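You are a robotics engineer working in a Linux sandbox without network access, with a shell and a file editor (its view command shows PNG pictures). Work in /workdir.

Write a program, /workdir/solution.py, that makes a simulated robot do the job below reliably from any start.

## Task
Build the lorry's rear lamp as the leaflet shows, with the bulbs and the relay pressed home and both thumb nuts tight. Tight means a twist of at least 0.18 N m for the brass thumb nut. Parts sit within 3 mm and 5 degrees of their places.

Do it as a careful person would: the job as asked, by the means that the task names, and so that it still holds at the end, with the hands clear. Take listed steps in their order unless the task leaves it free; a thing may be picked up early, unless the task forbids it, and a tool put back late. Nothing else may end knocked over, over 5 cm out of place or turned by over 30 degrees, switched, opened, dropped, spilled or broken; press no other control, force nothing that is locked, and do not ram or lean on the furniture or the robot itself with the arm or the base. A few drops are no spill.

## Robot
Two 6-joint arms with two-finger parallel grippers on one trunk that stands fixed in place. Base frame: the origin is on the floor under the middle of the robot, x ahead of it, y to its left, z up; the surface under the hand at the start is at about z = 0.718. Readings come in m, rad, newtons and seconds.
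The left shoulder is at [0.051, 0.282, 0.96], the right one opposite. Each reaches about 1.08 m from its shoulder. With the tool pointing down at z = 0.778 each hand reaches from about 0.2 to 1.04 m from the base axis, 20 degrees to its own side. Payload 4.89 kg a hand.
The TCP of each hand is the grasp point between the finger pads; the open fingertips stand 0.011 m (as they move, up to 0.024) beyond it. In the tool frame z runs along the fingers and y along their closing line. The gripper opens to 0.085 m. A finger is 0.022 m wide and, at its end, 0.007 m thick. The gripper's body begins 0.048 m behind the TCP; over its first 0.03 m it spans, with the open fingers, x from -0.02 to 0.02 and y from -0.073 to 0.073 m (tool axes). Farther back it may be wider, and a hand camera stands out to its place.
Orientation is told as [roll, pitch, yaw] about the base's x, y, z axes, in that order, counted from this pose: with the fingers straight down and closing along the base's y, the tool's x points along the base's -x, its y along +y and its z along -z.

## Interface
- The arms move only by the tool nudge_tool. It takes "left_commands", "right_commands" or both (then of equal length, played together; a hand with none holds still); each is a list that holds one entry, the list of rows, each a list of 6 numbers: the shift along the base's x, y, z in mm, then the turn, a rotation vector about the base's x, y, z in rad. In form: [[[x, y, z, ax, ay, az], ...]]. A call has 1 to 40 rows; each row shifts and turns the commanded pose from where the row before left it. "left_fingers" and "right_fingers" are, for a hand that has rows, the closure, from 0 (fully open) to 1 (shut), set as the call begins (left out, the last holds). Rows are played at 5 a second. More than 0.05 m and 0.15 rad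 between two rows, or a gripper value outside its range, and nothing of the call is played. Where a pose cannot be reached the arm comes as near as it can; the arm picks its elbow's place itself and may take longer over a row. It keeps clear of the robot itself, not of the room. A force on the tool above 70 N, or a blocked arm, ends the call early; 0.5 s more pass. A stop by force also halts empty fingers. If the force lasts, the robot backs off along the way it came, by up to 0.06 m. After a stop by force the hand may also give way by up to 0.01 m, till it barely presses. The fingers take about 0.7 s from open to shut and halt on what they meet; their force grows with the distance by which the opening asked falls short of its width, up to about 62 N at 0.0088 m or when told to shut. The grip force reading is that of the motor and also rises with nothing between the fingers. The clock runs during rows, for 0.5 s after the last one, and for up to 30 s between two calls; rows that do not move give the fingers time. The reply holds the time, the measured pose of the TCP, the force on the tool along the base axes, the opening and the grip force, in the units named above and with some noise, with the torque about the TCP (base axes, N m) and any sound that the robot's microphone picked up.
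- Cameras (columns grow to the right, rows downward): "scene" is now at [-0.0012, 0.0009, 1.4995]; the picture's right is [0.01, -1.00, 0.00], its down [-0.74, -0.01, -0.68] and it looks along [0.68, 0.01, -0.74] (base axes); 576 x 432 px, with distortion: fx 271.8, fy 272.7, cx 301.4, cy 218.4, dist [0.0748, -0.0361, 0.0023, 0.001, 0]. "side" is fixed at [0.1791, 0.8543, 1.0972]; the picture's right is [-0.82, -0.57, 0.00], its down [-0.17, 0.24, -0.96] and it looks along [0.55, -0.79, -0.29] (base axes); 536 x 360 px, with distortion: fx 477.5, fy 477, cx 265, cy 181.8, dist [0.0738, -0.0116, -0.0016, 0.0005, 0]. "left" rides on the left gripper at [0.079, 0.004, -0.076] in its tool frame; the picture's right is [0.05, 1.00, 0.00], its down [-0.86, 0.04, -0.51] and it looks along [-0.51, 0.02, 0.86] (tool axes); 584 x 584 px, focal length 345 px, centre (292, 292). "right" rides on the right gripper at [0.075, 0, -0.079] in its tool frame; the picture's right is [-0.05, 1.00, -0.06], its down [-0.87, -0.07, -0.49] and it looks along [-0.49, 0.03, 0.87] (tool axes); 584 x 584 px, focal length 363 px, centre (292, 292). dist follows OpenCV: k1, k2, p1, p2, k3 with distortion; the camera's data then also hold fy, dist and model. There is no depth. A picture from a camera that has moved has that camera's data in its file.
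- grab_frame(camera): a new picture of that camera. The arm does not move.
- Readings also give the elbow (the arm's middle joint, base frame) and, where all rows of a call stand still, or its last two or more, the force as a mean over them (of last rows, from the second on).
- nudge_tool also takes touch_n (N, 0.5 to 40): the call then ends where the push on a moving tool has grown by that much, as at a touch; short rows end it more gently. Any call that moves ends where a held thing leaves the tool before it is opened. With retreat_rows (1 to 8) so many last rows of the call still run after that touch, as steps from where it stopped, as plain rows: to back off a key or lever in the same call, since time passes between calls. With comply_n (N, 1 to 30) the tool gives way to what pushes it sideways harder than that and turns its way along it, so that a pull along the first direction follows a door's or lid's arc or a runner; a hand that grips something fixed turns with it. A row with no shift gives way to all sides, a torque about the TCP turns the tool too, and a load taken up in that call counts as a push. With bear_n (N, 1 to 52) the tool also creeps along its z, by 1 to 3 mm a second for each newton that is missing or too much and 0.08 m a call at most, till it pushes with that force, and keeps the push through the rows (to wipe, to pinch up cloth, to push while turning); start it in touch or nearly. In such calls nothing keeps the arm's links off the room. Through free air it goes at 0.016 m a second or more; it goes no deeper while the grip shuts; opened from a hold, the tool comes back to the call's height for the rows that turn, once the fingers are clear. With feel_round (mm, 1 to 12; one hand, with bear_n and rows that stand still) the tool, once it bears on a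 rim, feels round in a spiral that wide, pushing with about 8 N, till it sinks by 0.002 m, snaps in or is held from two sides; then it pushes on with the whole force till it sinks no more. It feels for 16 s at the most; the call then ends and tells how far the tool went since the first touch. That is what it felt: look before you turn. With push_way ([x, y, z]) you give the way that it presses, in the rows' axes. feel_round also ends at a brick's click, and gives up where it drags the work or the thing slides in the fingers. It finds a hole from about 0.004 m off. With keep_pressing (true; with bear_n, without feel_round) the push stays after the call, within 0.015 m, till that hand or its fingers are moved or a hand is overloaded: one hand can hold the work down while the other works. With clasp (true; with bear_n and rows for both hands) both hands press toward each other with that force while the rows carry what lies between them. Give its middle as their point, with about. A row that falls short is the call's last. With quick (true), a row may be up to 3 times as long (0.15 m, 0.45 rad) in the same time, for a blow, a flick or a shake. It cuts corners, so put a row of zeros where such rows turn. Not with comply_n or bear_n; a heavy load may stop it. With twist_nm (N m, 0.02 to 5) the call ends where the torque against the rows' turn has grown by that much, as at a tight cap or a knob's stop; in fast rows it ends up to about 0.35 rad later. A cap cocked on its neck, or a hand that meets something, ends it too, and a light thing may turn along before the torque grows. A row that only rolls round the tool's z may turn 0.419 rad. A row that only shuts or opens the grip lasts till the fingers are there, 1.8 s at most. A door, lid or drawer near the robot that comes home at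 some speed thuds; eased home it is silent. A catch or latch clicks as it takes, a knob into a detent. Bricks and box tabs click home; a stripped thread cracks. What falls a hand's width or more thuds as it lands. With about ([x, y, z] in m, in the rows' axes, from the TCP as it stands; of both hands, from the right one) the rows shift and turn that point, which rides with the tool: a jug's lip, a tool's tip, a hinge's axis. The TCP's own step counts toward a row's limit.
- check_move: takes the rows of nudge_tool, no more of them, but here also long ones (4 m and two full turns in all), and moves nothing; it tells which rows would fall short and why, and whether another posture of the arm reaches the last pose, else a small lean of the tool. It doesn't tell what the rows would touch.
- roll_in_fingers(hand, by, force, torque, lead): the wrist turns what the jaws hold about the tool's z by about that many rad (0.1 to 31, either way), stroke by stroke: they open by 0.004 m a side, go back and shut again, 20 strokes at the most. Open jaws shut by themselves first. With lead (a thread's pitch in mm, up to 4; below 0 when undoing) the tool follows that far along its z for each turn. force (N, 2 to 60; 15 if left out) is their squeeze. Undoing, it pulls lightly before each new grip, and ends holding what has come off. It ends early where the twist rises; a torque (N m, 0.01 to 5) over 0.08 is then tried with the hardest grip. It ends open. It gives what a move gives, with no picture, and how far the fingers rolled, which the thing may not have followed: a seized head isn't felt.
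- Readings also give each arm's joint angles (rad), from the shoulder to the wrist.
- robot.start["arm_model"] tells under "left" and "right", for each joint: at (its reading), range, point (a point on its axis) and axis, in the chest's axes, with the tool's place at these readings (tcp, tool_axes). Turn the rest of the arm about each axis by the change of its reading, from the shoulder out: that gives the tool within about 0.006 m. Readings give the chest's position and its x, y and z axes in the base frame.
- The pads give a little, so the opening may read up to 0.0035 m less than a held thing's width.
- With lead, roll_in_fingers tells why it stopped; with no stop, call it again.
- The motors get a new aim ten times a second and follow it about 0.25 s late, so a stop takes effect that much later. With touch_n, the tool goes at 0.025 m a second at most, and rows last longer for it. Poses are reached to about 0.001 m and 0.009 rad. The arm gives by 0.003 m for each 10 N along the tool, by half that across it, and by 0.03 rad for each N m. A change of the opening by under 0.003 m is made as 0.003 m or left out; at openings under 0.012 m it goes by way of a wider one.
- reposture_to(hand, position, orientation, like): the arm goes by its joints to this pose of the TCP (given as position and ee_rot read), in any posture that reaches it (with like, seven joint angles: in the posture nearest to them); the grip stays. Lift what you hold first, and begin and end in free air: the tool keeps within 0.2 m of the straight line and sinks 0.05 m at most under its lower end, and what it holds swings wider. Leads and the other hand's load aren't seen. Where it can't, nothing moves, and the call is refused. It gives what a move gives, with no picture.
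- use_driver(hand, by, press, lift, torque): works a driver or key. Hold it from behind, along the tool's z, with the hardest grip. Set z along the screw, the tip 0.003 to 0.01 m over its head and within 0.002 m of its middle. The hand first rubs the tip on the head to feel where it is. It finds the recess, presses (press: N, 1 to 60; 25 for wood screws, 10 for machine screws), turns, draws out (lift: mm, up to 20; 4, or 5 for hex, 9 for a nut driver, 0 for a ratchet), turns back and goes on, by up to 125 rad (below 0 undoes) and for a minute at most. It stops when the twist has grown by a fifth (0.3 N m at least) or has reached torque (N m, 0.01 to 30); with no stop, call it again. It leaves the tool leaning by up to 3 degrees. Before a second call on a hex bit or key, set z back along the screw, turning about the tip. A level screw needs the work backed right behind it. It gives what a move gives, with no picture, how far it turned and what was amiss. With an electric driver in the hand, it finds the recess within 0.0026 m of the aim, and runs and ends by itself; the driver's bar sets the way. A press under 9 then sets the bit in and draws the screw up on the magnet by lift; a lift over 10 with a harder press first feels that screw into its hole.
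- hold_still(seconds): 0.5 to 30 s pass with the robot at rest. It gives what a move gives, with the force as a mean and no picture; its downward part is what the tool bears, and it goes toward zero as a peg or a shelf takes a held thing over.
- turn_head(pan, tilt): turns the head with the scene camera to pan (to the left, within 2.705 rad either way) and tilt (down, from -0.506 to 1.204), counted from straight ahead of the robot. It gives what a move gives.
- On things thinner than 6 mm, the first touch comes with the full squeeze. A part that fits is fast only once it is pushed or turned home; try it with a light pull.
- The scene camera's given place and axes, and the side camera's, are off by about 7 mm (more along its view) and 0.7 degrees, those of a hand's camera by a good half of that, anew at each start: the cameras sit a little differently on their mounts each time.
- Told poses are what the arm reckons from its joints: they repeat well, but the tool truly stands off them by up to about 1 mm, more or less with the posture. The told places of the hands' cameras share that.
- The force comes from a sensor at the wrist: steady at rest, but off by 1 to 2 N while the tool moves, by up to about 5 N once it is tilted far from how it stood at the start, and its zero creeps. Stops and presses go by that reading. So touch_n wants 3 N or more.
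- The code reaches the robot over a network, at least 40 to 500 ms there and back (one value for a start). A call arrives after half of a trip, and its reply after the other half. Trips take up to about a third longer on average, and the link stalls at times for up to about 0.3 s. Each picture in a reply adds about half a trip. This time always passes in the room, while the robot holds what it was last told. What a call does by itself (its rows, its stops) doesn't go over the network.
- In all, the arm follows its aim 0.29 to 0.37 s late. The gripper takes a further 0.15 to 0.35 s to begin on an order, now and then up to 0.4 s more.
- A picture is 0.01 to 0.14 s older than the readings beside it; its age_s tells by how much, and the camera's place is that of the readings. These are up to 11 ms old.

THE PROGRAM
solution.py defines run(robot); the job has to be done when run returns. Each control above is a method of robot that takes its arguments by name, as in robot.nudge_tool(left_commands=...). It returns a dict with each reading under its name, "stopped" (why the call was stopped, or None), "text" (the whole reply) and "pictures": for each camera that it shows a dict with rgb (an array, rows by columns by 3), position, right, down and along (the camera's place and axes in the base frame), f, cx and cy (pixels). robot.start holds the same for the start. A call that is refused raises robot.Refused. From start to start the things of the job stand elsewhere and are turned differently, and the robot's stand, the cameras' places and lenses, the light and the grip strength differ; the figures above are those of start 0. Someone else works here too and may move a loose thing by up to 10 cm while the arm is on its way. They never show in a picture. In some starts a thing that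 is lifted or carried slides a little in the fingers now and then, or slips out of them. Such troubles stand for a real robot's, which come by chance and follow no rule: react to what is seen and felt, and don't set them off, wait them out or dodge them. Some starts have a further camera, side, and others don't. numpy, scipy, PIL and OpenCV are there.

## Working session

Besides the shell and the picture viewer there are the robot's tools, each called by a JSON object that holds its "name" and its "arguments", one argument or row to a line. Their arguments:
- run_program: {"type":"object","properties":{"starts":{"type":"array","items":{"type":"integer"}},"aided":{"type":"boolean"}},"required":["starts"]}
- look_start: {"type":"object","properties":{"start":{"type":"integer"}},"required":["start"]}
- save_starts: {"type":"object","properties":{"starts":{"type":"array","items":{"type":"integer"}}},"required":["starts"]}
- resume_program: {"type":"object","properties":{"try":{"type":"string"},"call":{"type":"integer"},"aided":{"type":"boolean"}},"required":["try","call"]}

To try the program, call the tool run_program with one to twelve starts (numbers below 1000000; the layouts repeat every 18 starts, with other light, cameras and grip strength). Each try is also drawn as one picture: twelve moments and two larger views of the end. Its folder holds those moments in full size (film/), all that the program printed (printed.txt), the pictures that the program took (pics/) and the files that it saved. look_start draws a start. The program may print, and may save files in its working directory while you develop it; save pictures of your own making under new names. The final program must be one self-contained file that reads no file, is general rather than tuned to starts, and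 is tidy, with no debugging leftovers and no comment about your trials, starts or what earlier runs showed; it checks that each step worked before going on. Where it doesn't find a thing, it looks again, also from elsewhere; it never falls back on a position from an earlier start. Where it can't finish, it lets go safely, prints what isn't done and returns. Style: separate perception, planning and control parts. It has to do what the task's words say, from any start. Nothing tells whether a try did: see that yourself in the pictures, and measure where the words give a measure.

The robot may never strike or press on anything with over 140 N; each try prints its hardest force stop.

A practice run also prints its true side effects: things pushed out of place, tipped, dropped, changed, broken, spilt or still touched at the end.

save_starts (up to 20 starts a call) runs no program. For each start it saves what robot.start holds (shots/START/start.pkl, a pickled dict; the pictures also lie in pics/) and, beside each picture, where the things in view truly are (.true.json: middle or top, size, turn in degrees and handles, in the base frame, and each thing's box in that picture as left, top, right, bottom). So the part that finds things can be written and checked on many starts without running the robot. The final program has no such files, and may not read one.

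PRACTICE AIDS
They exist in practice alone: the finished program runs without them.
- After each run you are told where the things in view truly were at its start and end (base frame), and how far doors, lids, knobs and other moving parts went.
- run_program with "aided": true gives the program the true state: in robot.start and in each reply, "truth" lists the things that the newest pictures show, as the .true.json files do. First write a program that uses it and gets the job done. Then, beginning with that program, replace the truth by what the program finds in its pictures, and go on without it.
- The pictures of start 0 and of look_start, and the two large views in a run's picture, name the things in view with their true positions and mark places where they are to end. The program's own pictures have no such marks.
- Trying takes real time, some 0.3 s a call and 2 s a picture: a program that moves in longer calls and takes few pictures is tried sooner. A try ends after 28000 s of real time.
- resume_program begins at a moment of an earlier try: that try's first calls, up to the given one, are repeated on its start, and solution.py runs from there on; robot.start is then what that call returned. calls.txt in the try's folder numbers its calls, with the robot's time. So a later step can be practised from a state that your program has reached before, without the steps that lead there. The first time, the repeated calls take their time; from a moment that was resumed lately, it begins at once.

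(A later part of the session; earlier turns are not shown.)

```bash
cd /workdir; cat src/e_parts.py src/g_reach.py
```

```text
# ======================================================================================
# Perception: the loose parts
# ======================================================================================

CONVINCING = {"reflector": 0.19, "bulb": 0.19, "lens": 0.25, "bezel": 0.25, "thumb nut": 0.38, "relay": 0.2}


class Part:
    """One part of the kit: its kind, where it is (None while that isn't known) and the views that show it there."""

    def __init__(self, kind, colour=None):
        self.kind, self.colour = kind, colour
        self.pose, self.views, self.seated = None, [], False

    middle = property(lambda self: self.kind.middle(self.pose))

    def solids(self):
        return [solid.placed(self.pose, 0 if self.seated else MM) for solid in self.kind.body] if self.pose else []

    def is_in(self, seat):
        skews = [norm(rotvec_of(self.pose.R.T @ (seat.pose @ spin).R)) for spin in self.kind.spins]
        skew = angle_between(self.pose.z, EZ) if self.kind.is_round else min(skews)
        off = self.middle - self.kind.middle(seat.pose)
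        return norm(flat(off)) < 3 * MM and seat.home - 2.5 * MM < off[2] < 3 * MM and skew < 5 * DEG


def best_views(views, point, radius, count, obstacles=None):
    """Those views that show this point and what lies round it, the nearest and steepest first."""
    def shows(view):
        if view.depth(point) < 0.05 or not view.sees(point):
            return False
        sight = point + np.arange(0.012, 0.16, 0.008)[:, None] * unit(view.eye.p - point)
        return obstacles is None or obstacles.distances(sight).min() > 0

    def merit(view):
        way = view.eye.p - point
        return view.sees(point + ring(radius, 0, count=12)).mean() ** 2 * unit(way)[2] / norm(way)

    return list(itertools.islice(filter(shows, sorted(views, key=merit, reverse=True)), count))


def colour_of(kind, pose, views):
    """The name of the colour that a part at this pose shows."""
    points = kind.middle(pose) + lattice(*[(axis, 0.007, 0.003) for axis in (EX, EY, EZ)])
    pixels = np.vstack([view.colours(points)[view.sees(points)] for view in views] + [np.zeros((1, 3))])
    hue, saturation, _ = cv2.cvtColor(np.float32([[np.median(pixels, axis=0)]]), cv2.COLOR_RGB2HSV)[0, 0]
    if saturation < 0.4:
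        return "white"
    return "blue" if 190 < hue < 270 else "amber" if 17 < hue < 70 else "red" if not 17 < hue < 330 else "other"


def along_stripes(kit, pose, views, turns):
    """Turns a bulb about its globe until its axis runs along the streaks of light on its cap."""
    across, up = np.meshgrid(np.arange(-6.5, 6.6, 0.25), np.arange(4, 16.1, 0.25))
    turns, start, state = np.array(turns).T, pose, np.zeros(len(turns))
    for _ in range(3):
        normal, right = np.eye(len(state)), -state
        for view in views:
            front = unit(np.cross(pose.z, np.cross(view.eye.p - pose.p, pose.z)))
            side = np.cross(front, pose.z)
            points = pose.p + kit.mm * np.dstack([across, np.sqrt(7.6 ** 2 - across ** 2), up]) @ [side, front, pose.z]
            if view.sees(points).all() and unit(view.eye.p - pose.p) @ pose.z < 0.85:
                rise, slope = (g[3:-3, 3:-3] for g in np.gradient(blur(view.colours(points).mean(2), 1.5)))
                skew = -(rise * slope).sum() / ((slope * slope).sum() + 1)
                weight = min(60 * (slope * slope).sum() / (((rise + skew * slope) ** 2).sum() + 1), 4000)
                effect = front @ turns
                normal, right = normal + weight * np.outer(effect, effect), right + weight * skew * effect
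        state = state + np.linalg.solve(normal, right)
        pose = start.turned(turn(turns @ state), kit.bulb.middle(start))
    return pose


def tumbling(kind, pose):
    """The axes about which a part's turning shows."""
    return [pose.x, pose.y] if kind.is_round else [pose.x, pose.y, pose.z]


def fit_part(kit, kind, pose, views, shifts, turns):
    pose, score = fit(kind.shape, pose, views, freedoms(shifts, turns))
    if kind is kit.bulb and len(turns):
        pose, _ = fit(kit.globe, along_stripes(kit, pose, views, turns), views, freedoms(shifts), (2.0, 1.3, 1.0))
    return pose, score


def refine(site, kind, pose, views):
    """Fits a part from a near guess; where it is all but flat on the surface or in a socket, it is taken to be so."""
    kit = site.kit
    pose, score = fit_part(kit, kind, pose, views, 0.005 * np.eye(3), [0.15 * axis for axis in tumbling(kind, pose)])
    middle = kind.middle(pose)
    if kind.is_round:
        tilt = min(kind.tilts, key=lambda t: abs(t * DEG - angle_between(pose.z, EZ))) * DEG
        onto = swing(pose.z, heading(bearing(pose.z)) * np.sin(tilt) + EZ * np.cos(tilt))
    else:
        onto = swing(max(np.vstack([pose.R.T, -pose.R.T]), key=lambda axis: axis[2]), EZ)
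    tidy = [Pose(socket.p, swing(pose.z, EZ) @ pose.R) for socket in site.sockets(kind) if pose.z[2] > 0.8]
    tidy += [kind.resting(onto @ pose.R, site.floor(middle))] * int(norm(rotvec_of(onto)) < (10 if kind is kit.bulb else 25) * DEG)
    for level in tidy:
        if norm(kind.middle(level) - middle) < 6 * MM:
            turns = [] if kind.is_round and abs(level.z[2]) > 0.99 else [0.15 * EZ]
            level, level_score = fit_part(kit, kind, level, views, [0.004 * EX, 0.004 * EY], turns)
            if level_score > (0.6 if kind is kit.bulb else 0.82) * score:
                return level, level_score
    return pose, score


def by_its_blades(site, pose, views):
    """Turns the relay's all but cubic case the way round that its blades show. Gives its pose and match."""
    kit = site.kit

    def blades_seen(at):
        total = -0.1 * norm(at.R - pose.R)
        for view in views:
            line = Outline(kit.blades, at, view)
            case = cv2.convexHull(view.project(at.to_world(kit.relay.shape.solids[0])).astype(np.float32))[:, 0]
            hidden = inside_hull(case, line.uv, -3) & (at.to_local(view.eye.p)[2] > 0)
            total += (line.evidence(line.uv, 1.0) - 0.15)[~hidden & (at.to_local(line.points)[:, 2] < -MM)].sum()
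        return total

    ways = [pose.turned(pose.R @ way @ pose.R.T, kit.relay.middle(pose))
            for way in Rotation.create_group("O").as_matrix()]
    return max((refine(site, kit.relay, way, views) for way in ways), key=lambda found: blades_seen(found[0]))


def pin_down(site, kind, guess, views):
    """Fits a part from a rough guess, also where it leans on an edge. Gives its pose and match."""
    about, starts = kind.middle(guess), [guess]
    leans = [heading(angle) * 14 * DEG for angle in np.arange(8) * np.pi / 4]
    if kind is site.kit.bulb:
        leans = [EZ * yaw * DEG for yaw in range(20, 360, 20)]
    elif kind is site.kit.bezel:
        leans = [EZ * yaw * DEG for yaw in (-2.5, -1.2, 1.2, 2.5)]
        starts = [guess.shifted(guess.x * x * site.kit.mm) for x, _ in SOCKETS]
    guesses = starts + [start.turned(turn(lean), about) for start in starts for lean in leans]
    ray = unit(views[0].eye.p - about)
    shifts = lattice((EX, 4.6 * MM, 1.5 * MM), (EY, 4.6 * MM, 1.5 * MM), (ray, 0.0121, 0.003))
    pose, _ = search(kind.shape, guesses, views, shifts,
                     lambda at: freedoms(0.004 * np.eye(3), [0.15 * axis for axis in tumbling(kind, at)]))
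    return refine(site, kind, pose, views)


def examine(site, part, views):
    """A part's pose as close views show it, or None if they don't show it where it was thought to be."""
    pose, score = pin_down(site, part.kind, part.pose, views)
    if part.kind is site.kit.relay and all(norm(pose.p - socket.p) > 6 * MM for socket in site.sockets(part.kind)):
        pose, score = by_its_blades(site, pose, views)
    if score > CONVINCING[part.kind.name] and part.colour in (None, colour_of(part.kind, pose, views)):
        return pose
    return None


def sightings(site, kind, views, tiles, guesses):
    """Rough poses at which the pictures may show a part of this kind, the likeliest first."""
    square = lattice((site.frame.x, 0.049, 0.003), (site.frame.y, 0.049, 0.003))
    side, found = round(len(square) ** 0.5), []
    for tile in tiles:
        shown, shifts = best_views(views, tile, 0.065, 2), site.floor(tile + square) - tile
        poses = [guess.shifted(tile) for guess in guesses]
        scores = np.array([scan(kind.shape, pose, shown, shifts, 1.8, 7.0) for pose in poses])
        best = scores.max(0)
        peaks = (ndimage.maximum_filter(best.reshape(side, side), 11).ravel() == best) & (best > 0.04)
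        found += [(best[i], poses[scores[:, i].argmax()].shifted(shifts[i])) for i in np.flatnonzero(peaks)]
    return [pose for _, pose in sorted(found, key=lambda sighting: -sighting[0])]


def shine(pose, views):
    """The contrast on a bulb's cap, from 0 to 1."""
    points = pose.to_world(lattice((EX, 0.005, 0.001), (EY, 0.005, 0.001), (EZ, 0.006, 0.002)) + 0.01 * EZ)
    dark, light = np.array([np.percentile(view.colours(points).mean(1), (8, 92)) for view in views]).T
    return float(np.median((light - dark) / (light + 10)))


def find_parts(site, parts, views, tiles, tilts, ruled_out=()):
    """Searches the tiles for these parts, all of one kind, and notes where they are likely to be."""
    kit, kind, obstacles, spots, fits = site.kit, parts[0].kind, site.obstacles(), list(ruled_out), []
    rests = kind.rests(tilts)
    if kind is kit.bezel:
        rests = [rest.shifted(EZ * np.ptp(RIBS[0][2]) * kit.mm) for rest in rests]
    holders = site.holders.get(kind, [])
    for guess in holders + sightings(site, kind, views, tiles, rests):
        spot = kind.middle(guess)
        if obstacles.distances(spot[None])[0] < -2 * MM or any(norm(spot - other) < 0.012 for other in spots):
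            continue
        shown = best_views(views, spot, kind.radius, 3, obstacles)
        if shown and any(part.colour in (None, colour_of(kind, guess, shown)) for part in parts):
            pose, score = pin_down(site, kind, guess, shown)
            fits.append((score * (0.5 + shine(pose, shown) if kind is kit.bulb else 1), pose, shown))
            spots.append(spot)
            if len(fits) > len(holders) + 2 * len(parts) + 3:
                break
    for score, pose, shown in sorted(fits, key=lambda found: -found[0]):
        colour = colour_of(kind, pose, shown)
        part = next((part for part in parts if not part.pose and part.colour in (None, colour)), None)
        is_free = site.obstacles().distances(kind.middle(pose)[None])[0] > -2 * MM
        if part and is_free and score > 0.8 * CONVINCING[kind.name]:
            part.pose, part.views = pose, shown


def seen_at(kit, kind, pose, view):
    """Whether one picture shows a part within about two millimetres of this pose."""
    shape = kit.globe if kind is kit.bulb else kind.shape
    ray = unit(kind.middle(pose) - view.eye.p)
    across = unit(cross(ray, view.eye.y))
    found, score = fit(shape, pose, [view], freedoms([0.002 * across, 0.002 * cross(ray, across)]))
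    return score > 0.6 * CONVINCING[kind.name] and norm(found.p - pose.p) < 2.2 * MM


# ======================================================================================
# Planning: what an arm reaches, and what is in its way
# ======================================================================================

class Arm:
    """The links of one arm, measured off the robot's own model of it."""

    def __init__(self, model, chest):
        point, axis = chest.to_world(model["point"]), np.array(model["axis"]) @ chest.R.T
        self.shoulder = point[0]
        self.length = sum(norm(cross(point[j] - point[i], axis[1])) for i, j in ((1, 3), (3, 4)))
        self.offset = (point[5] - point[0]) @ axis[1]
        self.wrist = norm(cross(point[6] - point[5], axis[6]))
        self.hand = norm(cross(chest.to_world(model["tcp"]) - point[5], axis[5]))
        self.roll_limit = model["range"][6][1]
        self.outward = EY * np.sign(self.shoulder[1])
        self.berth = Pose((0.45, 0, 1.0) + 0.5 * self.outward, TOOL_DOWN)

    def wrist_axes(self, p, z):
        """The normal of the arm's plane, and the way from the first wrist joint to the tool's axis."""
        out = flat(p - self.hand * z - self.shoulder)
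        normal = heading(bearing(out) + np.arccos(np.clip(self.offset / norm(out), -1, 1)))
        return normal, unit(cross(z, normal))

    def roll(self, tool):
        back = -self.wrist_axes(tool.p, tool.z)[1]
        return float(np.arctan2(cross(back, tool.x) @ tool.z, back @ tool.x))

    def pose(self, p, z, roll):
        x = turn(z * roll) @ -self.wrist_axes(p, z)[1]
        return Pose(p, np.column_stack([x, cross(z, x), z]))

    def spare(self, tool):
        """How much farther the arm could stretch at this pose; below zero where it is out of reach."""
        normal, ahead = self.wrist_axes(tool.p, tool.z)
        span = tool.p - self.hand * tool.z - self.wrist * ahead - self.offset * normal - self.shoulder
        if abs(self.roll(tool)) > self.roll_limit - 0.2 or abs(normal @ tool.z) > 0.9:
            return -1.0
        other_hand = norm(flat(tool.p - self.berth.p * (1, -1, 1)))
        return min(self.length - 0.012 - norm(span), norm(flat(span)) - 0.12, other_hand - 0.24,
                   tool.p @ self.outward + 0.38)

    def balls(self, tool):
        """The wrist and the forearm's end as rows of x, y, z, radius."""
        normal, ahead = self.wrist_axes(tool.p, tool.z)
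        joint = tool.p - self.hand * tool.z - self.wrist * ahead
        centres = [joint + ahead * k for k in (-0.02, 0.04)] + [joint - self.offset * normal * k for k in (0.4, 0.8, 1.1)]
        return np.column_stack([centres, np.full(len(centres), 0.048)])

    def between(self, a, b, stride, swivel=0.12):
        """Poses from a to b, no farther apart than stride and swivel, along which the wrist never winds up."""
        rolls, tilt = (self.roll(a), self.roll(b)), rotvec_of(swing(a.z, b.z))
        sweep = angle_between(self.wrist_axes(a.p, a.z)[0], self.wrist_axes(b.p, b.z)[0])
        count = int(max(norm(b.p - a.p) / stride, (abs(rolls[1] - rolls[0]) + 1.5 * norm(tilt) + sweep) / swivel)) + 1
        return [self.pose(a.p + t * (b.p - a.p), turn(t * tilt) @ a.z, rolls[0] + t * (rolls[1] - rolls[0]))
                for t in np.arange(1, count + 1) / count]


@functools.lru_cache(None)
def hand_balls(opening_mm):
    """The hand as rows of x, y, z, radius in tool axes: points on the fingers, balls in its body and camera."""
    sections = finger_sections(opening_mm * MM)
    at = np.r_[0, 1, 1.25, 1.5, 1.75, 2, 3, 4, 4.25, 4.5, 4.75, 5]
    slices = np.column_stack([np.interp(at, np.arange(len(sections)), column) for column in sections.T])
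    rows = [(half * i, side * y, z, 0) for z, half, inner, outer in slices
            for i in (-1, -0.5, 0, 0.5, 1) for y in (inner, outer) for side in (1, -1)]
    rows += [(0, y, -0.068, 0.02) for y in (-0.02, 0, 0.02)]
    rows += [(0, 0, z, 0.044) for z in np.arange(-0.125, -0.28, -0.035)]
    rows += [(x, y, -0.1, 0.023) for x in (0.082, 0.05, -0.04) for y in (-0.008, 0.008)]
    return np.array(rows)


def room_for(arm, tool, opening, obstacles, load=None, beside=False):
    """The least gap between the obstacles and the wrist, the hand and its load (points in tool axes).

    With `beside`, what lies wholly below the hand doesn't count.
    """
    balls = hand_balls(round(opening / MM))
    if load is not None:
        balls = np.vstack([balls, np.pad(load, ((0, 0), (0, 1)))])
    balls = np.vstack([np.column_stack([tool.to_world(balls[:, :3]), balls[:, 3]]), arm.balls(tool)])
    gaps = obstacles.distances(balls[:, :3], balls[:, 2].min() if beside else -np.inf) - balls[:, 3]
    return float(gaps.min())


def route(arm, start, goal, obstacles, opening, load=None):
    """Corners of a way up from the start, across and down to the goal: the lowest one that is clear."""
    def gap(tool):
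        return room_for(arm, tool, opening, obstacles, load) if arm.spare(tool) > -0.01 else -1.0

    def raised(tool, height):
        up = tool.shifted(EZ * max(height - tool.p[2], 0))
        return up.shifted(unit(flat(arm.shoulder - up.p)) * np.clip(-1.3 * arm.spare(up), 0, 0.06))

    wanted, best = min(0.025, 0.9 * gap(start), 0.9 * gap(goal)), (-np.inf, None)
    for drawn_in, rise in itertools.product((0, 0.12), (0, 0.025, 0.05, 0.08, 0.12, 0.18)):
        height = max(start.p[2], goal.p[2]) + rise
        corners = [raised(start, height), raised(goal, height), goal]
        if drawn_in:
            corners[1:1] = [corner.shifted(-drawn_in * EX) for corner in corners[:2]]
        least = np.inf
        for a, b in zip([start] + corners, corners):
            least = min([least] + [gap(tool) for tool in arm.between(a, b, 0.025, 0.25)])
        if least >= wanted:
            return corners
        if least > best[0]:
            best = least, corners
    return best[1]
```

```bash
cd /workdir; cat src/h_plans.py src/k_control.py
```

```text
# ======================================================================================
# Planning: views, grips and where to put things
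# ======================================================================================

def plan_view(arm, camera, site, target, distance, yaw, tilt, row):
    """A tool pose from which the hand's camera sees the target, as near to this distance, yaw and tilt as can be."""
    skyline, screens = site.skyline(), Obstacles(site.others)
    sideways = cross(unit(flat(target - arm.shoulder)), EZ)
    choices = itertools.product((0, 8, 16, 24, 32, 40, 50), (0, 20, -20, 40, -40, 65, -65, 90, -90, 130, -130),
                                (0, 15, 30, 50, 80))
    for lean, spin, farther in sorted(choices, key=lambda choice: 2 * choice[0] + abs(choice[1]) + 0.5 * choice[2]):
        R = turn(sideways * lean * DEG) @ turn(EZ * (yaw + spin * DEG)) @ turn(tilt) @ TOOL_DOWN
        tool = Pose(target - R @ (unit(camera.R @ [0, row, 1]) * (distance + farther * MM) + camera.p), R)
        sight = np.linspace(target, tool.to_world(camera.p), 20)[5:]
        if arm.spare(tool) > 0 and room_for(arm, tool, OPEN, skyline) > 0.012 and screens.distances(sight).min() > 0.005:
            return tool
    return None


Stance = namedtuple("Stance", "cost tool opening")
Transfer = namedtuple("Transfer", "cost arm grip pick put place")


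def way_up(tool):
    """The direction nearest to straight up that runs along the finger pads."""
    return unit(EZ - tool.y * tool.y[2])


def strain(arm, tool):
    """How awkward a pose is for an arm."""
    tilt = np.arccos(np.clip(-tool.z[2], -1, 1))
    spare = arm.spare(tool) if tilt < 62 * DEG and abs(tool.y[2]) < 0.5 else -1
    if spare < 0:
        return np.inf
    return ((tilt / (40 * DEG)) ** 2 + 0.4 * (arm.roll(tool) / np.pi) ** 2 + max(0, 1 - spare / 0.03)
            + max(0, -2 * arm.outward @ tool.p))


def best_stance(arm, tools, width, obstacles, shunned=()):
    """Of these tool poses round a thing of this width, the easiest and least crowded, with the opening to use."""
    best = Stance(np.inf, None, None)
    for cost, tool in sorted(((strain(arm, tool), tool) for tool in tools), key=lambda option: option[0]):
        if cost + 0.15 >= best.cost:
            break
        cost += sum(3 for other in shunned if norm(other.p - tool.p) < 0.015 and norm(other.R - tool.R) < 0.5)
        shut = room_for(arm, tool, width, obstacles)
        if shut < 1.2 * MM:
            continue
        for margin, price in ((16 * MM, 0.0), (10 * MM, 0.3), (6 * MM, 1.2)) if width else ((0, 0),):
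            opening = min(width + margin, OPEN)
            beside = min(room_for(arm, tool.shifted(way_up(tool) * rise), opening, obstacles, beside=True)
                         for rise in (0, 0.025))
            total = cost + price + (2 * MM / shut) ** 2 + (5 * MM / max(beside, 1e-6)) ** 2
            if total < best.cost and beside > 1.2 * MM:
                best = Stance(total, tool, opening)
            if beside > 9 * MM:
                break
    return best


def stances(holds, kind, pose, obstacles, shunned=()):
    """For each pair of arm and grip that can have a part at this pose, the best way to."""
    if kind.is_round:
        pose = Pose(pose.p, turn(EZ * bearing(pose.z)) @ turn(EY * angle_between(pose.z, EZ)))
    spun = [pose @ spin for spin in kind.spins]
    found = {(arm, grip): best_stance(arm, [at @ grip.pose for at in spun], grip.width, obstacles, shunned)
             for arm, grip in holds}
    return {hold: stance for hold, stance in found.items() if stance.tool}


def transfers(picks, puts, place):
    return [Transfer(grip.cost + pick.cost + puts[arm, grip].cost, arm, grip, pick, puts[arm, grip], place)
            for (arm, grip), pick in picks.items() if (arm, grip) in puts]


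def elbow_room(site, part):
    """How far a part's middle is from the nearest thing beside it."""
    if not part.pose:
        return -1.0
    return site.obstacles(part).distances(part.middle[None], above=site.floor(part.middle)[2] + MM)[0]


def free_spots(site, part, near):
    """Roomy points of the table in front of the board, the nearest first."""
    spots = site.floor(np.array([site.at(x, y).p for x in range(-330, 331, 55) for y in (-160, -210)]))
    room = site.obstacles(part).distances(spots + 3 * MM * EZ, above=spots[0, 2] + MM)
    costs = np.linalg.norm(spots - near, axis=1) + 10 * np.maximum(0.085 - room, 0)
    return spots[np.argsort(costs)]


def stopovers(site, part):
    """Poses in the open in which a part can be put down for a new grip: as it rests now, or on its side."""
    kind, pose, spot = part.kind, part.pose, free_spots(site, part, part.middle)[0]
    spin = np.round(np.arctan2(pose.y[2], -pose.x[2]) / (90 * DEG)) * 90 * DEG
    tilts = {min(kind.tilts, key=lambda tilt: abs(tilt - near)) for near in (90, angle_between(pose.z, EZ) / DEG)}
    return [kind.resting(turn(EZ * yaw * DEG) @ turn(EY * tilt * DEG) @ turn(EZ * spin), spot)
            for tilt in sorted(tilts) for yaw in (90, 135, 180, 225, 270)[:1 if tilt % 180 == 0 else None]]


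def plan_transfer(arms, site, part, seat, shunned=()):
    """The next leg of a part's way to its seat: straight there, or to where it can be gripped better.

    The relay goes by way of its pocket, because only an upright hand has room at its socket.
    """
    kind, obstacles, detour, goals = part.kind, site.obstacles(part), 3.0, [seat]
    if kind is site.kit.relay and part.pose.z[2] < 0.9:
        goals = [Place(pocket.turned(turn(EZ * yaw * DEG)), BLADES * site.kit.mm)
                 for pocket in site.holders[kind] for yaw in range(0, 360, 90)]
    holds = list(itertools.product(arms, kind.grips))
    picks = stances(holds, kind, part.pose, obstacles, shunned)

    def puts(these):
        return [(stances(these, kind, goal.pose.shifted(EZ * goal.release), obstacles), goal) for goal in goals]

    options = [(leg.cost, leg) for end in puts(picks) for leg in transfers(picks, *end)]
    if min((cost for cost, _ in options), default=np.inf) > 2.5 * detour:
        ends = puts(holds)
        for pose in stopovers(site, part):
            there = stances(holds, kind, pose, obstacles)
            onward = min((leg.cost for end in ends for leg in transfers(there, *end)), default=40.0)
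            options += [(leg.cost + detour + onward, leg) for leg in transfers(picks, there, Place(pose))]
    return min(options, key=lambda option: option[0], default=(0, None))[1]


def clear_of(tool, kind, pose):
    """The pose on the way up from a grip at which the fingertips are well above the part."""
    top = pose.to_world(kind.points)[:, 2].max()
    tips = tool.to_world(hand_balls(0)[:, :3])[:, 2].min()
    return tool.shifted(way_up(tool) * (top - tips + 0.016))


def aligned(arm, tool, kind, held, goal, opening, obstacles):
    """The tool pose nearest to this one that brings a part, as it now sits in the hand, to its goal; or None."""
    now = tool @ held
    target = Pose(goal.p, swing(now.z, goal.z) @ now.R if kind.is_round else goal.R)
    for spin in sorted(kind.spins, key=lambda spin: -spin.x[0]):
        option = target @ spin @ held.inverse()
        if arm.spare(option) > -0.005 and room_for(arm, option, opening, obstacles) > -1.5 * MM:
            return option
    return None


# ======================================================================================
# Control
# ======================================================================================

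REST = np.zeros(6)
SQUEEZE = 5 * MM
TABLE_HEIGHT = 0.72


class Mishap(Exception):
    """A move didn't go as planned; it is worth looking and trying again."""


class Trouble(Exception):
    """The job can't go on."""


class Hand:
    """Moves one arm, works its fingers and takes its pictures.

    `part` is what it holds, at the pose `held` in tool axes and with the fingers `width` apart.
    """

    def __init__(self, robot, side, readings):
        self.robot, self.side, self.readings = robot, side, readings
        self.arm = Arm(readings["arm_model"][side], Pose(readings["chest position"], np.array(readings["chest axes"]).T))
        self.mount_error, self.bias, self.heard = Pose(), np.zeros(3), ""
        self.part = self.held = self.width = None
        self.aim = self.tool
        self.camera = self.tool.inverse() @ View(readings["pictures"][side]).told

    def reading(self, name):
        return np.array(self.readings[f"{self.side}_{name}"])

    @property
    def tool(self):
        axes = Rotation.from_euler("xyz", self.reading("ee_rot")).as_matrix() @ TOOL_DOWN
        return Pose(self.reading("position") + self.bias, axes)

    opening = property(lambda self: float(self.reading("opening")))
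    force = property(lambda self: self.reading("wrist_force"))
    holds = property(lambda self: self.opening > self.width - 3 * MM and self.reading("gripper_force") > 6)
    load = property(lambda self: self.held.to_world(self.part.kind.points) if self.part else None)

    def call(self, control, **arguments):
        """Runs one of the robot's controls. Gives why it stopped early, or None."""
        reply = getattr(self.robot, control)(**arguments)
        self.readings.update(reply)
        self.heard = str(reply.get("heard") or "")
        return reply["stopped"]

    def play(self, rows, opening=None, **how):
        if opening is not None:
            how[f"{self.side}_fingers"] = float(np.clip(1 - opening / OPEN, 0, 1))
        return self.call("nudge_tool", **{f"{self.side}_commands": [np.array(rows, float).tolist()]}, **how)

    def move(self, corners, stride=0.04, rest=0, **how):
        """Goes through the corners, pausing at each. Gives why it stopped early, or None."""
        poses = [self.aim]
        for corner in corners:
            if norm(corner.p - poses[-1].p) + norm(corner.R - poses[-1].R) > 1e-6:
                poses += poses[1:][-1:]
                poses += self.arm.between(poses[-1], corner, stride, 0.3 if how.get("quick") else 0.13)
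        rows = [np.r_[(b.p - a.p) / MM, rotvec_of(b.R @ a.R.T)] for a, b in zip(poses, poses[1:])] + [REST] * rest
        for first in range(0, len(rows), 40):
            stopped = self.play(rows[first:first + 40], **how)
            if stopped:
                self.aim = self.tool
                return stopped
        self.aim = poses[-1]
        return None

    def shift(self, by, **how):
        return self.move([self.aim.shifted(by)], **how)

    def settle(self, within=0.6 * MM):
        """Trims the arm until it stands at its aim."""
        for gain in (1.0, 0.7, 0.5):
            miss, skew = self.aim.p - self.tool.p, rotvec_of(self.aim.R @ self.tool.R.T)
            if norm(miss) < within and norm(skew) < 0.008:
                return
            row = gain * np.r_[miss / MM, skew]
            self.play([row / max(1, norm(miss) / 0.04, norm(skew) / 0.12), REST])

    def set_fingers(self, opening):
        self.play([REST] * 2, opening)
        self.play([REST])

    def look(self):
        picture = self.robot.grab_frame(camera=self.side)["pictures"][self.side]
        return View(dict(picture, position=picture["position"] + self.bias), self.mount_error, self.tool, self.opening)


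class Arms:
    """Both arms, of which one works while the other waits at its berth."""

    def __init__(self, robot):
        readings = dict(robot.start)
        self.hands = [Hand(robot, side, readings) for side in ("left", "right")]
        self.skyline = Obstacles([Solid.box(((0, 2), (-2, 2), (0, TABLE_HEIGHT + 0.1)))])
        self.working = None

    def hand_of(self, arm):
        return next(hand for hand in self.hands if hand.arm is arm)

    def nearest(self, point):
        return min(self.hands, key=lambda hand: norm(hand.arm.shoulder - point) - 0.08 * (hand is self.working))

    def park(self, hand):
        hand.move(route(hand.arm, hand.aim, hand.arm.berth, self.skyline, OPEN), 0.05, quick=True)

    def travel(self, hand, goal, obstacles, opening=None):
        """Takes a hand round the obstacles to a pose, gently if it holds something."""
        if self.working not in (None, hand):
            self.park(self.working)
        self.working = hand
        corners = route(hand.arm, hand.aim, goal, obstacles, max(hand.opening, opening or 0), hand.load)
        if hand.part:
            stopped = hand.move(corners, 0.03, rest=1)
        else:
            stopped = hand.move(corners, 0.05, rest=1, opening=opening, quick=True)
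        if stopped:
            raise Mishap(stopped)
```

```bash
cd /workdir; cat src/m_scout.py src/n_fitter.py src/z_job.py
```

```text
class Scout:
    """Takes the cameras to where they are needed and keeps the site up to date."""

    # For the left hand: x and y in the housing's drawing, distance, yaw, tilts about the base's x and y, picture row.
    CALIBRATION = [(-20, 0, 0.30, 0, 0, 0, 0.0), (-20, 0, 0.25, 0, 0, -22, -0.25), (-20, 0, 0.25, 0, -25, 0, -0.25),
                   (-20, 0, 0.21, 0, 0, 0, -0.45), (-20, 0, 0.27, -80, 0, 0, -0.25), (-20, 0, 0.25, -150, 0, 0, -0.25),
                   (-20, 0, 0.25, -40, 0, 15, -0.25), (-20, 0, 0.25, 70, 0, 0, -0.25), (-30, -170, 0.35, 0, 0, 15, -0.2),
                   (-220, -120, 0.35, 0, 0, 15, -0.2), (-220, 80, 0.35, 0, 0, 15, -0.2)]
    SURVEY = [(-60, 130), (-60, -190), (-260, -170), (-430, -150), (-430, 50), (-250, 40), (-290, 240), (-440, 240)]

    def __init__(self, robot, arms):
        self.robot, self.arms, self.site = robot, arms, None

    def look(self, hand, target, distance, yaw=0, tilt=(0, 0), row=-0.25):
        """A list of one view of the target, or of none if the hand can't get one."""
        mirror = hand.arm.outward[1]
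        tool = plan_view(hand.arm, hand.camera, self.site, target, distance, mirror * yaw * DEG,
                         np.array([mirror * tilt[0], tilt[1], 0]) * DEG, row)
        if tool is None:
            return []
        self.arms.travel(hand, tool, self.site.skyline(), OPEN)
        return [hand.look()]

    def overview(self):
        """The head camera's picture and the housing's rough pose in it."""
        for head in (None, (0.0, 0.85), (0.25, 0.75), (-0.25, 0.95)):
            if head:
                self.robot.turn_head(pan=head[0], tilt=head[1])
            view = View(self.robot.grab_frame(camera="scene")["pictures"]["scene"])
            pose, score = spot_housing(view, TABLE_HEIGHT + 0.02)
            if score > 0.4:
                return view, pose
        raise Trouble("the lamp's housing is not to be seen")

    def measure_housing(self, hand):
        """Calibrates a hand's camera on the housing. Gives the housing's pose and the kit's scale."""
        views, mirror = [], hand.arm.outward[1]
        for more in (0.0, 0.04):
            for x, y, distance, yaw, *tilt, row in self.CALIBRATION:
                views += self.look(hand, self.site.at(mirror * x, y).p, distance + more, yaw, tilt, row)
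            hand.mount_error, pose, scale, scores = calibrate(views, self.site.frame)
            if (scores > 0.35).sum() >= 7:
                return pose, scale
        raise Trouble("the lamp's housing can't be measured")

    def set_up(self):
        """Finds the housing, what stands round it, and the parts."""
        for hand in self.arms.hands:
            self.arms.park(hand)
        overview, pose = self.overview()
        self.site, views = Site(pose, Kit(0.97)), []
        for hand in reversed(self.arms.hands):
            pose, scale = self.measure_housing(hand)
            if views:
                hand.bias = self.site.frame.p - pose.p
                hand.aim = hand.aim.shifted(hand.bias)
                yaw = bearing(pose.x + self.site.frame.x)
                pose, scale = Pose(self.site.frame.p, turn(EZ * yaw)), (scale + self.site.kit.scale) / 2
            self.site = Site(pose, Kit(scale))
            self.arms.skyline = self.site.skyline()
            views += self.survey(hand)
        site = self.site
        site.others = [find_leaflet(site, best_views(views, site.at(0, 230).p, 0.2, 8))] + find_cloth(site, overview)
        self.find_missing(site.parts, views, self.tiles())
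        return site

    def survey(self, hand, yaw=0):
        return [view for x, y in self.SURVEY
                for view in self.look(hand, self.site.at(hand.arm.outward[1] * x, y, -15).p, 0.3, yaw, (0, 15), -0.2)]

    def tiles(self):
        return self.site.floor(np.array([self.site.at(x, y).p for x in range(-495, 590, 90)
                                         for y in range(-300, 420, 90) if abs(x) > 160 or y < 250]))

    def find_missing(self, parts, views, tiles, ruled_out=()):
        """Searches for those of the parts whose place isn't known: first as they usually lie, then any way up."""
        for usual, kind in itertools.product((True, False), dict.fromkeys(part.kind for part in parts)):
            missing = [part for part in parts if part.kind is kind and not part.pose]
            tilts = kind.tilts[:1] if usual else kind.tilts[1:]
            if kind is self.site.kit.bezel:
                where = tiles[np.linalg.norm(tiles - self.site.at(0, 100).p, axis=1) < 0.16]
            else:
                where = tiles
            if missing and tilts:
                find_parts(self.site, missing, views, where, tilts, ruled_out)

    def search(self, part, attempt, tried):
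        """Looks for a part: first round where it last was, then all over the table."""
        tiles = self.tiles()
        if attempt < 2 and tried:
            hand, spot = self.arms.nearest(tried[0]), self.site.floor(tried[0])
            views = [view for yaw, tilt in ((-45, 15), (45, 15), (0, -10))
                     for view in self.look(hand, spot, 0.3, yaw + 50 * attempt, (0, tilt), -0.15)]
            tiles = tiles[np.linalg.norm(tiles - spot, axis=1) < 0.19]
        else:
            views = [view for hand in self.arms.hands for view in self.survey(hand, 30 * (attempt % 3 - 1))]
        self.find_missing([part], views, tiles, tried[1:])

    def close_ups(self, part):
        """A steep view of a part, and a slanting one from the side on which its tilt shows best."""
        hand, distance = self.arms.nearest(part.middle), 0.175 + 0.55 * part.kind.radius
        across = hand.arm.outward[1] * wrap(2 * bearing(part.pose.z) + np.pi) / 2 / DEG
        yaw = across if abs(part.pose.z[2]) < 0.7 else 30
        slanting = self.look(hand, part.middle, distance + 0.02, yaw, (0, -20), -0.2)
        return self.look(hand, part.middle, distance, yaw - np.copysign(70, yaw), (0, 0), -0.3) + slanting

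    def inspect(self, part):
        """Measures a part from close by, and searches for it if it isn't where it was."""
        tried = []
        for attempt in range(5):
            if part.pose:
                tried.append(part.middle)
                part.views = self.close_ups(part)
                part.pose = examine(self.site, part, part.views) if part.views else None
                if part.pose:
                    return
            if attempt < 4:
                self.search(part, attempt, tried)
        raise Trouble(f"a {part.kind.name} is not to be found")


class Fitter:
    """Picks parts up, sets them in, presses them home and tightens them."""

    NUT_TORQUE = 0.3
    HARDEST_PRESS = 56.0

    def __init__(self, arms, scout):
        self.arms, self.scout, self.site, self.kit = arms, scout, scout.site, scout.site.kit

    def bring(self, part, seat):
        """Takes a part to its seat, with as many looks and new grips as that needs."""
        shunned, why = [], "it kept needing a new grip"
        for _ in range(9):
            try:
                self.scout.inspect(part)
                if part.is_at(seat.pose):
                    return
                plan = plan_transfer([hand.arm for hand in self.arms.hands], self.site, part, seat, shunned)
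                if plan is None:
                    raise Mishap("no grip has room")
                shunned.append(plan.pick.tool)
                hand = self.arms.hand_of(plan.arm)
                self.take(hand, part, plan)
                if self.set_down(hand, plan) and plan.place is seat:
                    return
            except Mishap as mishap:
                why = str(mishap)
                self.let_go()
        raise Trouble(f"a {part.kind.name} did not get to its seat: {why}")

    def take(self, hand, part, plan):
        """Grips a part, provided it still lies where it was seen."""
        tool, width = plan.pick.tool, plan.grip.width
        self.arms.travel(hand, clear_of(tool, part.kind, part.pose), self.site.obstacles(), plan.pick.opening)
        hand.settle()
        if not seen_at(self.kit, part.kind, part.pose, hand.look()):
            raise Mishap("it was no longer where it had been seen")
        if not hand.move([tool], 0.005, touch_n=5):
            hand.settle()
        miss = hand.tool.to_local(tool.p)
        if norm(miss) > 3 * MM:
            raise Mishap("the fingers did not get round it")
        hand.set_fingers(width - SQUEEZE)
        if abs(hand.opening - width) > 3 * MM:
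            hand.set_fingers(max(plan.pick.opening, hand.opening + 6 * MM))
            raise Mishap("the fingers did not close on it")
        hand.part, hand.width = part, hand.opening
        hand.held = plan.grip.pose.inverse().shifted(miss * (1, 0, 1))

    def check_hold(self, hand):
        if not hand.holds:
            raise Mishap("it slipped out of the fingers")

    def set_down(self, hand, plan):
        """Sets the held part in its place and lets go. Gives whether it is then seen there."""
        part, place, opening = hand.part, plan.place, plan.put.opening
        obstacles, goal = self.site.obstacles(part), plan.put.tool @ plan.grip.pose.inverse()
        tool, entry = goal @ hand.held.inverse(), EZ * (place.rim - place.release)
        self.arms.travel(hand, tool.shifted(entry + 0.016 * EZ), obstacles)
        for reach in (4, 6, 8):
            self.check_hold(hand)
            hand.held = in_the_hand(part.kind, hand.held, hand.look())
            tool = aligned(hand.arm, tool, part.kind, hand.held, goal, opening, obstacles)
            if tool is None:
                raise Mishap("it had swung in the fingers")
            if norm(tool.R - hand.aim.R) > 0.2:
                self.arms.travel(hand, tool.shifted(entry + 0.016 * EZ), obstacles)
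            if self.lower(hand, tool.shifted(-EZ * place.release), place.rim, reach):
                break
            hand.shift(EZ * (tool.p + entry + 0.016 * EZ - hand.aim.p), stride=0.008, rest=1)
        else:
            raise Mishap("it would not go in")
        hand.shift(EZ * (place.release + 0.5 * MM), stride=0.005)
        self.release(hand, opening, Pose(place.pose.p, goal.R))
        return place.rim > 0 and seen_at(self.kit, part.kind, part.pose, hand.look())

    def lower(self, hand, tool, rim, reach):
        """Lowers the held part till it rests, feeling for its seat if it lands short. Gives whether it got there."""
        def height():
            self.check_hold(hand)
            return (hand.tool.p - tool.p)[2]

        if not hand.move([tool.shifted(EZ * (rim + 0.005))], 0.005, touch_n=5):
            hand.settle()
        short = max(2.5 * MM, min(0.3 * rim, 5 * MM)) if rim else 0.02
        for _ in range(3):
            touched = hand.shift(-EZ * (height() + 0.008), stride=0.003, touch_n=5)
            before = height()
            if before < short:
                return bool(touched) or not rim
            hand.play([REST] * 2, bear_n=8, feel_round=reach, push_way=[0, 0, -1])
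            hand.aim = Pose(hand.tool.p, hand.aim.R)
            if before - height() < 1.5 * MM:
                break
        return False

    def release(self, hand, opening, pose):
        """Opens the fingers, notes the part's pose and lifts the hand clear of it."""
        part, hand.part = hand.part, None
        part.pose = pose
        hand.set_fingers(opening)
        hand.move([clear_of(hand.aim, part.kind, pose)], 0.012, rest=1)

    def let_go(self):
        """Frees the working hand: what it still holds is set down on the open table."""
        hand = self.arms.working
        if hand.part and hand.holds:
            pose = hand.aim @ hand.held
            rest = hand.part.kind.resting(pose.R, free_spots(self.site, hand.part, pose.p)[0])
            above = hand.aim.shifted(rest.p - pose.p + 0.02 * EZ)
            hand.move(route(hand.arm, hand.aim, above, self.site.obstacles(hand.part), hand.opening, hand.load), 0.03)
            if hand.holds:
                hand.shift(-0.035 * EZ, stride=0.004, touch_n=5)
        if hand.part:
            self.release(hand, hand.width + 0.01, hand.tool @ hand.held)
        else:
            hand.shift(way_up(hand.aim) * 0.03, stride=0.012)

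    def hover_over(self, point, width, part):
        """Brings an upright hand above a point that its fingertips are to reach. Gives the hand and that pose."""
        tools = [Pose(point + EZ * fingertip(width), turn(EZ * yaw * DEG) @ TOOL_DOWN) for yaw in range(0, 360, 15)]
        options = [(best_stance(hand.arm, tools, width, self.site.obstacles(part)), hand) for hand in self.arms.hands]
        stance, hand = min(options, key=lambda option: option[0].cost - (option[1] is self.arms.working))
        if not stance.tool:
            raise Trouble(f"there is no room for the hand at a {part.kind.name}")
        above = clear_of(stance.tool, part.kind, part.pose)
        self.arms.travel(hand, above, self.site.obstacles(), min(stance.opening, width + 0.01))
        hand.play([REST] * 3)
        hand.settle()
        return hand, stance.tool

    def press_home(self, part, seat):
        """Presses on a part's top with shut fingers, ever harder, till it snaps in."""
        hand, tool = self.hover_over(seat.pose.p + EZ * part.kind.height, 0.0, part)
        above, idle = hand.aim, hand.force[2]

        def feel_top():
            touched = hand.move([tool.shifted(-0.009 * EZ)], 0.002, touch_n=4)
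            return (hand.tool.p - tool.p)[2] if touched else -np.inf

        before, snapped = feel_top(), False
        if abs(before) > 4.5 * MM:
            raise Mishap("it did not stand in its socket")
        for _ in range(16):
            stopped = hand.shift(-0.0025 * EZ)
            snapped = any(sound in hand.heard for sound in ("snap", "click"))
            if stopped or snapped or hand.force[2] - idle > self.HARDEST_PRESS:
                break
        hand.move([above], 0.01, rest=1)
        if not snapped:
            after = feel_top()
            hand.move([above], 0.01, rest=1)
            if after > max(before, 0) - 0.6 * SNAP * self.kit.mm:
                raise Mishap("it did not snap home")
        part.pose = seat.pose.shifted(-EZ * SNAP * self.kit.mm)
        if not seen_at(self.kit, part.kind, part.pose, hand.look()):
            raise Mishap("it was not seen in its socket")

    def tighten(self, nut, seat):
        """Runs a thumb nut down its stud till it is tight on the bezel."""
        home = seat.pose.shifted(EZ * (NUT_SEAT - THREAD_TOP) * self.kit.mm)
        hand, tool = self.hover_over(home.p + EZ * 7 * self.kit.mm, nut.kind.grips[0].width, nut)
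        stopped = None
        for _ in range(6):
            upright = Pose(tool.p, swing(hand.aim.z, -EZ) @ hand.aim.R)
            if hand.move([upright], 0.004, touch_n=5) and norm(hand.tool.p - tool.p) > 3 * MM:
                raise Mishap("the fingers did not get round it")
            hand.settle()
            stopped = hand.call("roll_in_fingers", hand=hand.side, by=20, force=15, torque=self.NUT_TORQUE, lead=1.0)
            hand.aim = hand.tool
            if stopped:
                break
        hand.move([clear_of(hand.aim, nut.kind, seat.pose)], 0.012, rest=1)
        if "torque asked" not in (stopped or ""):
            raise Mishap("it did not come tight")
        if not seen_at(self.kit, nut.kind, home, hand.look()):
            raise Mishap("it was not seen down on the bezel")
        nut.pose = home


# ======================================================================================
# The job
# ======================================================================================

def leaflet_steps(site):
    """The steps in the leaflet's order, each as its name, the kind and colour of its part, and its seat."""
    for kind, seats in site.seats.items():
        sides = {1: [""], 2: ["left ", "right "], 3: ["left ", "middle ", "right "]}[len(seats)]
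        for index, seat in enumerate(seats):
            yield sides[index] + kind.name, kind, LENS_COLOURS[index] if kind is site.kit.lens else None, seat


def do_step(fitter, kind, colour, seat):
    """Fits one part, the one with most room round it, and makes it fast if it is to be."""
    site, kit, why = fitter.site, fitter.kit, None
    loose = [part for part in site.parts if part.kind is kind and not part.seated and colour in (None, part.colour)]
    part = max(loose, key=lambda part: elbow_room(site, part))
    fasten = {kit.bulb: fitter.press_home, kit.relay: fitter.press_home, kit.nut: fitter.tighten}.get(kind)
    for _ in range(3):
        try:
            fitter.bring(part, seat)
            if fasten:
                fasten(part, seat)
            part.seated = True
            return
        except Mishap as mishap:
            why = mishap
            fitter.let_go()
    raise Trouble(f"a {kind.name} is not fast: {why}")


def run(robot):
    arms, fitter, to_do = Arms(robot), None, ["the whole lamp"]
    try:
        scout = Scout(robot, arms)
        steps = list(leaflet_steps(scout.set_up()))
        fitter, to_do = Fitter(arms, scout), [name for name, *_ in steps]
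        for name, *step in steps:
            do_step(fitter, *step)
            to_do.remove(name)
    except (Trouble, Mishap, robot.Refused) as trouble:
        print(f"Stopped: {trouble}.")
        if fitter:
            fitter.let_go()
    if arms.working:
        arms.park(arms.working)
    print("Not done: " + ", ".join(to_do) + "." if to_do else "The lamp is built.")
```

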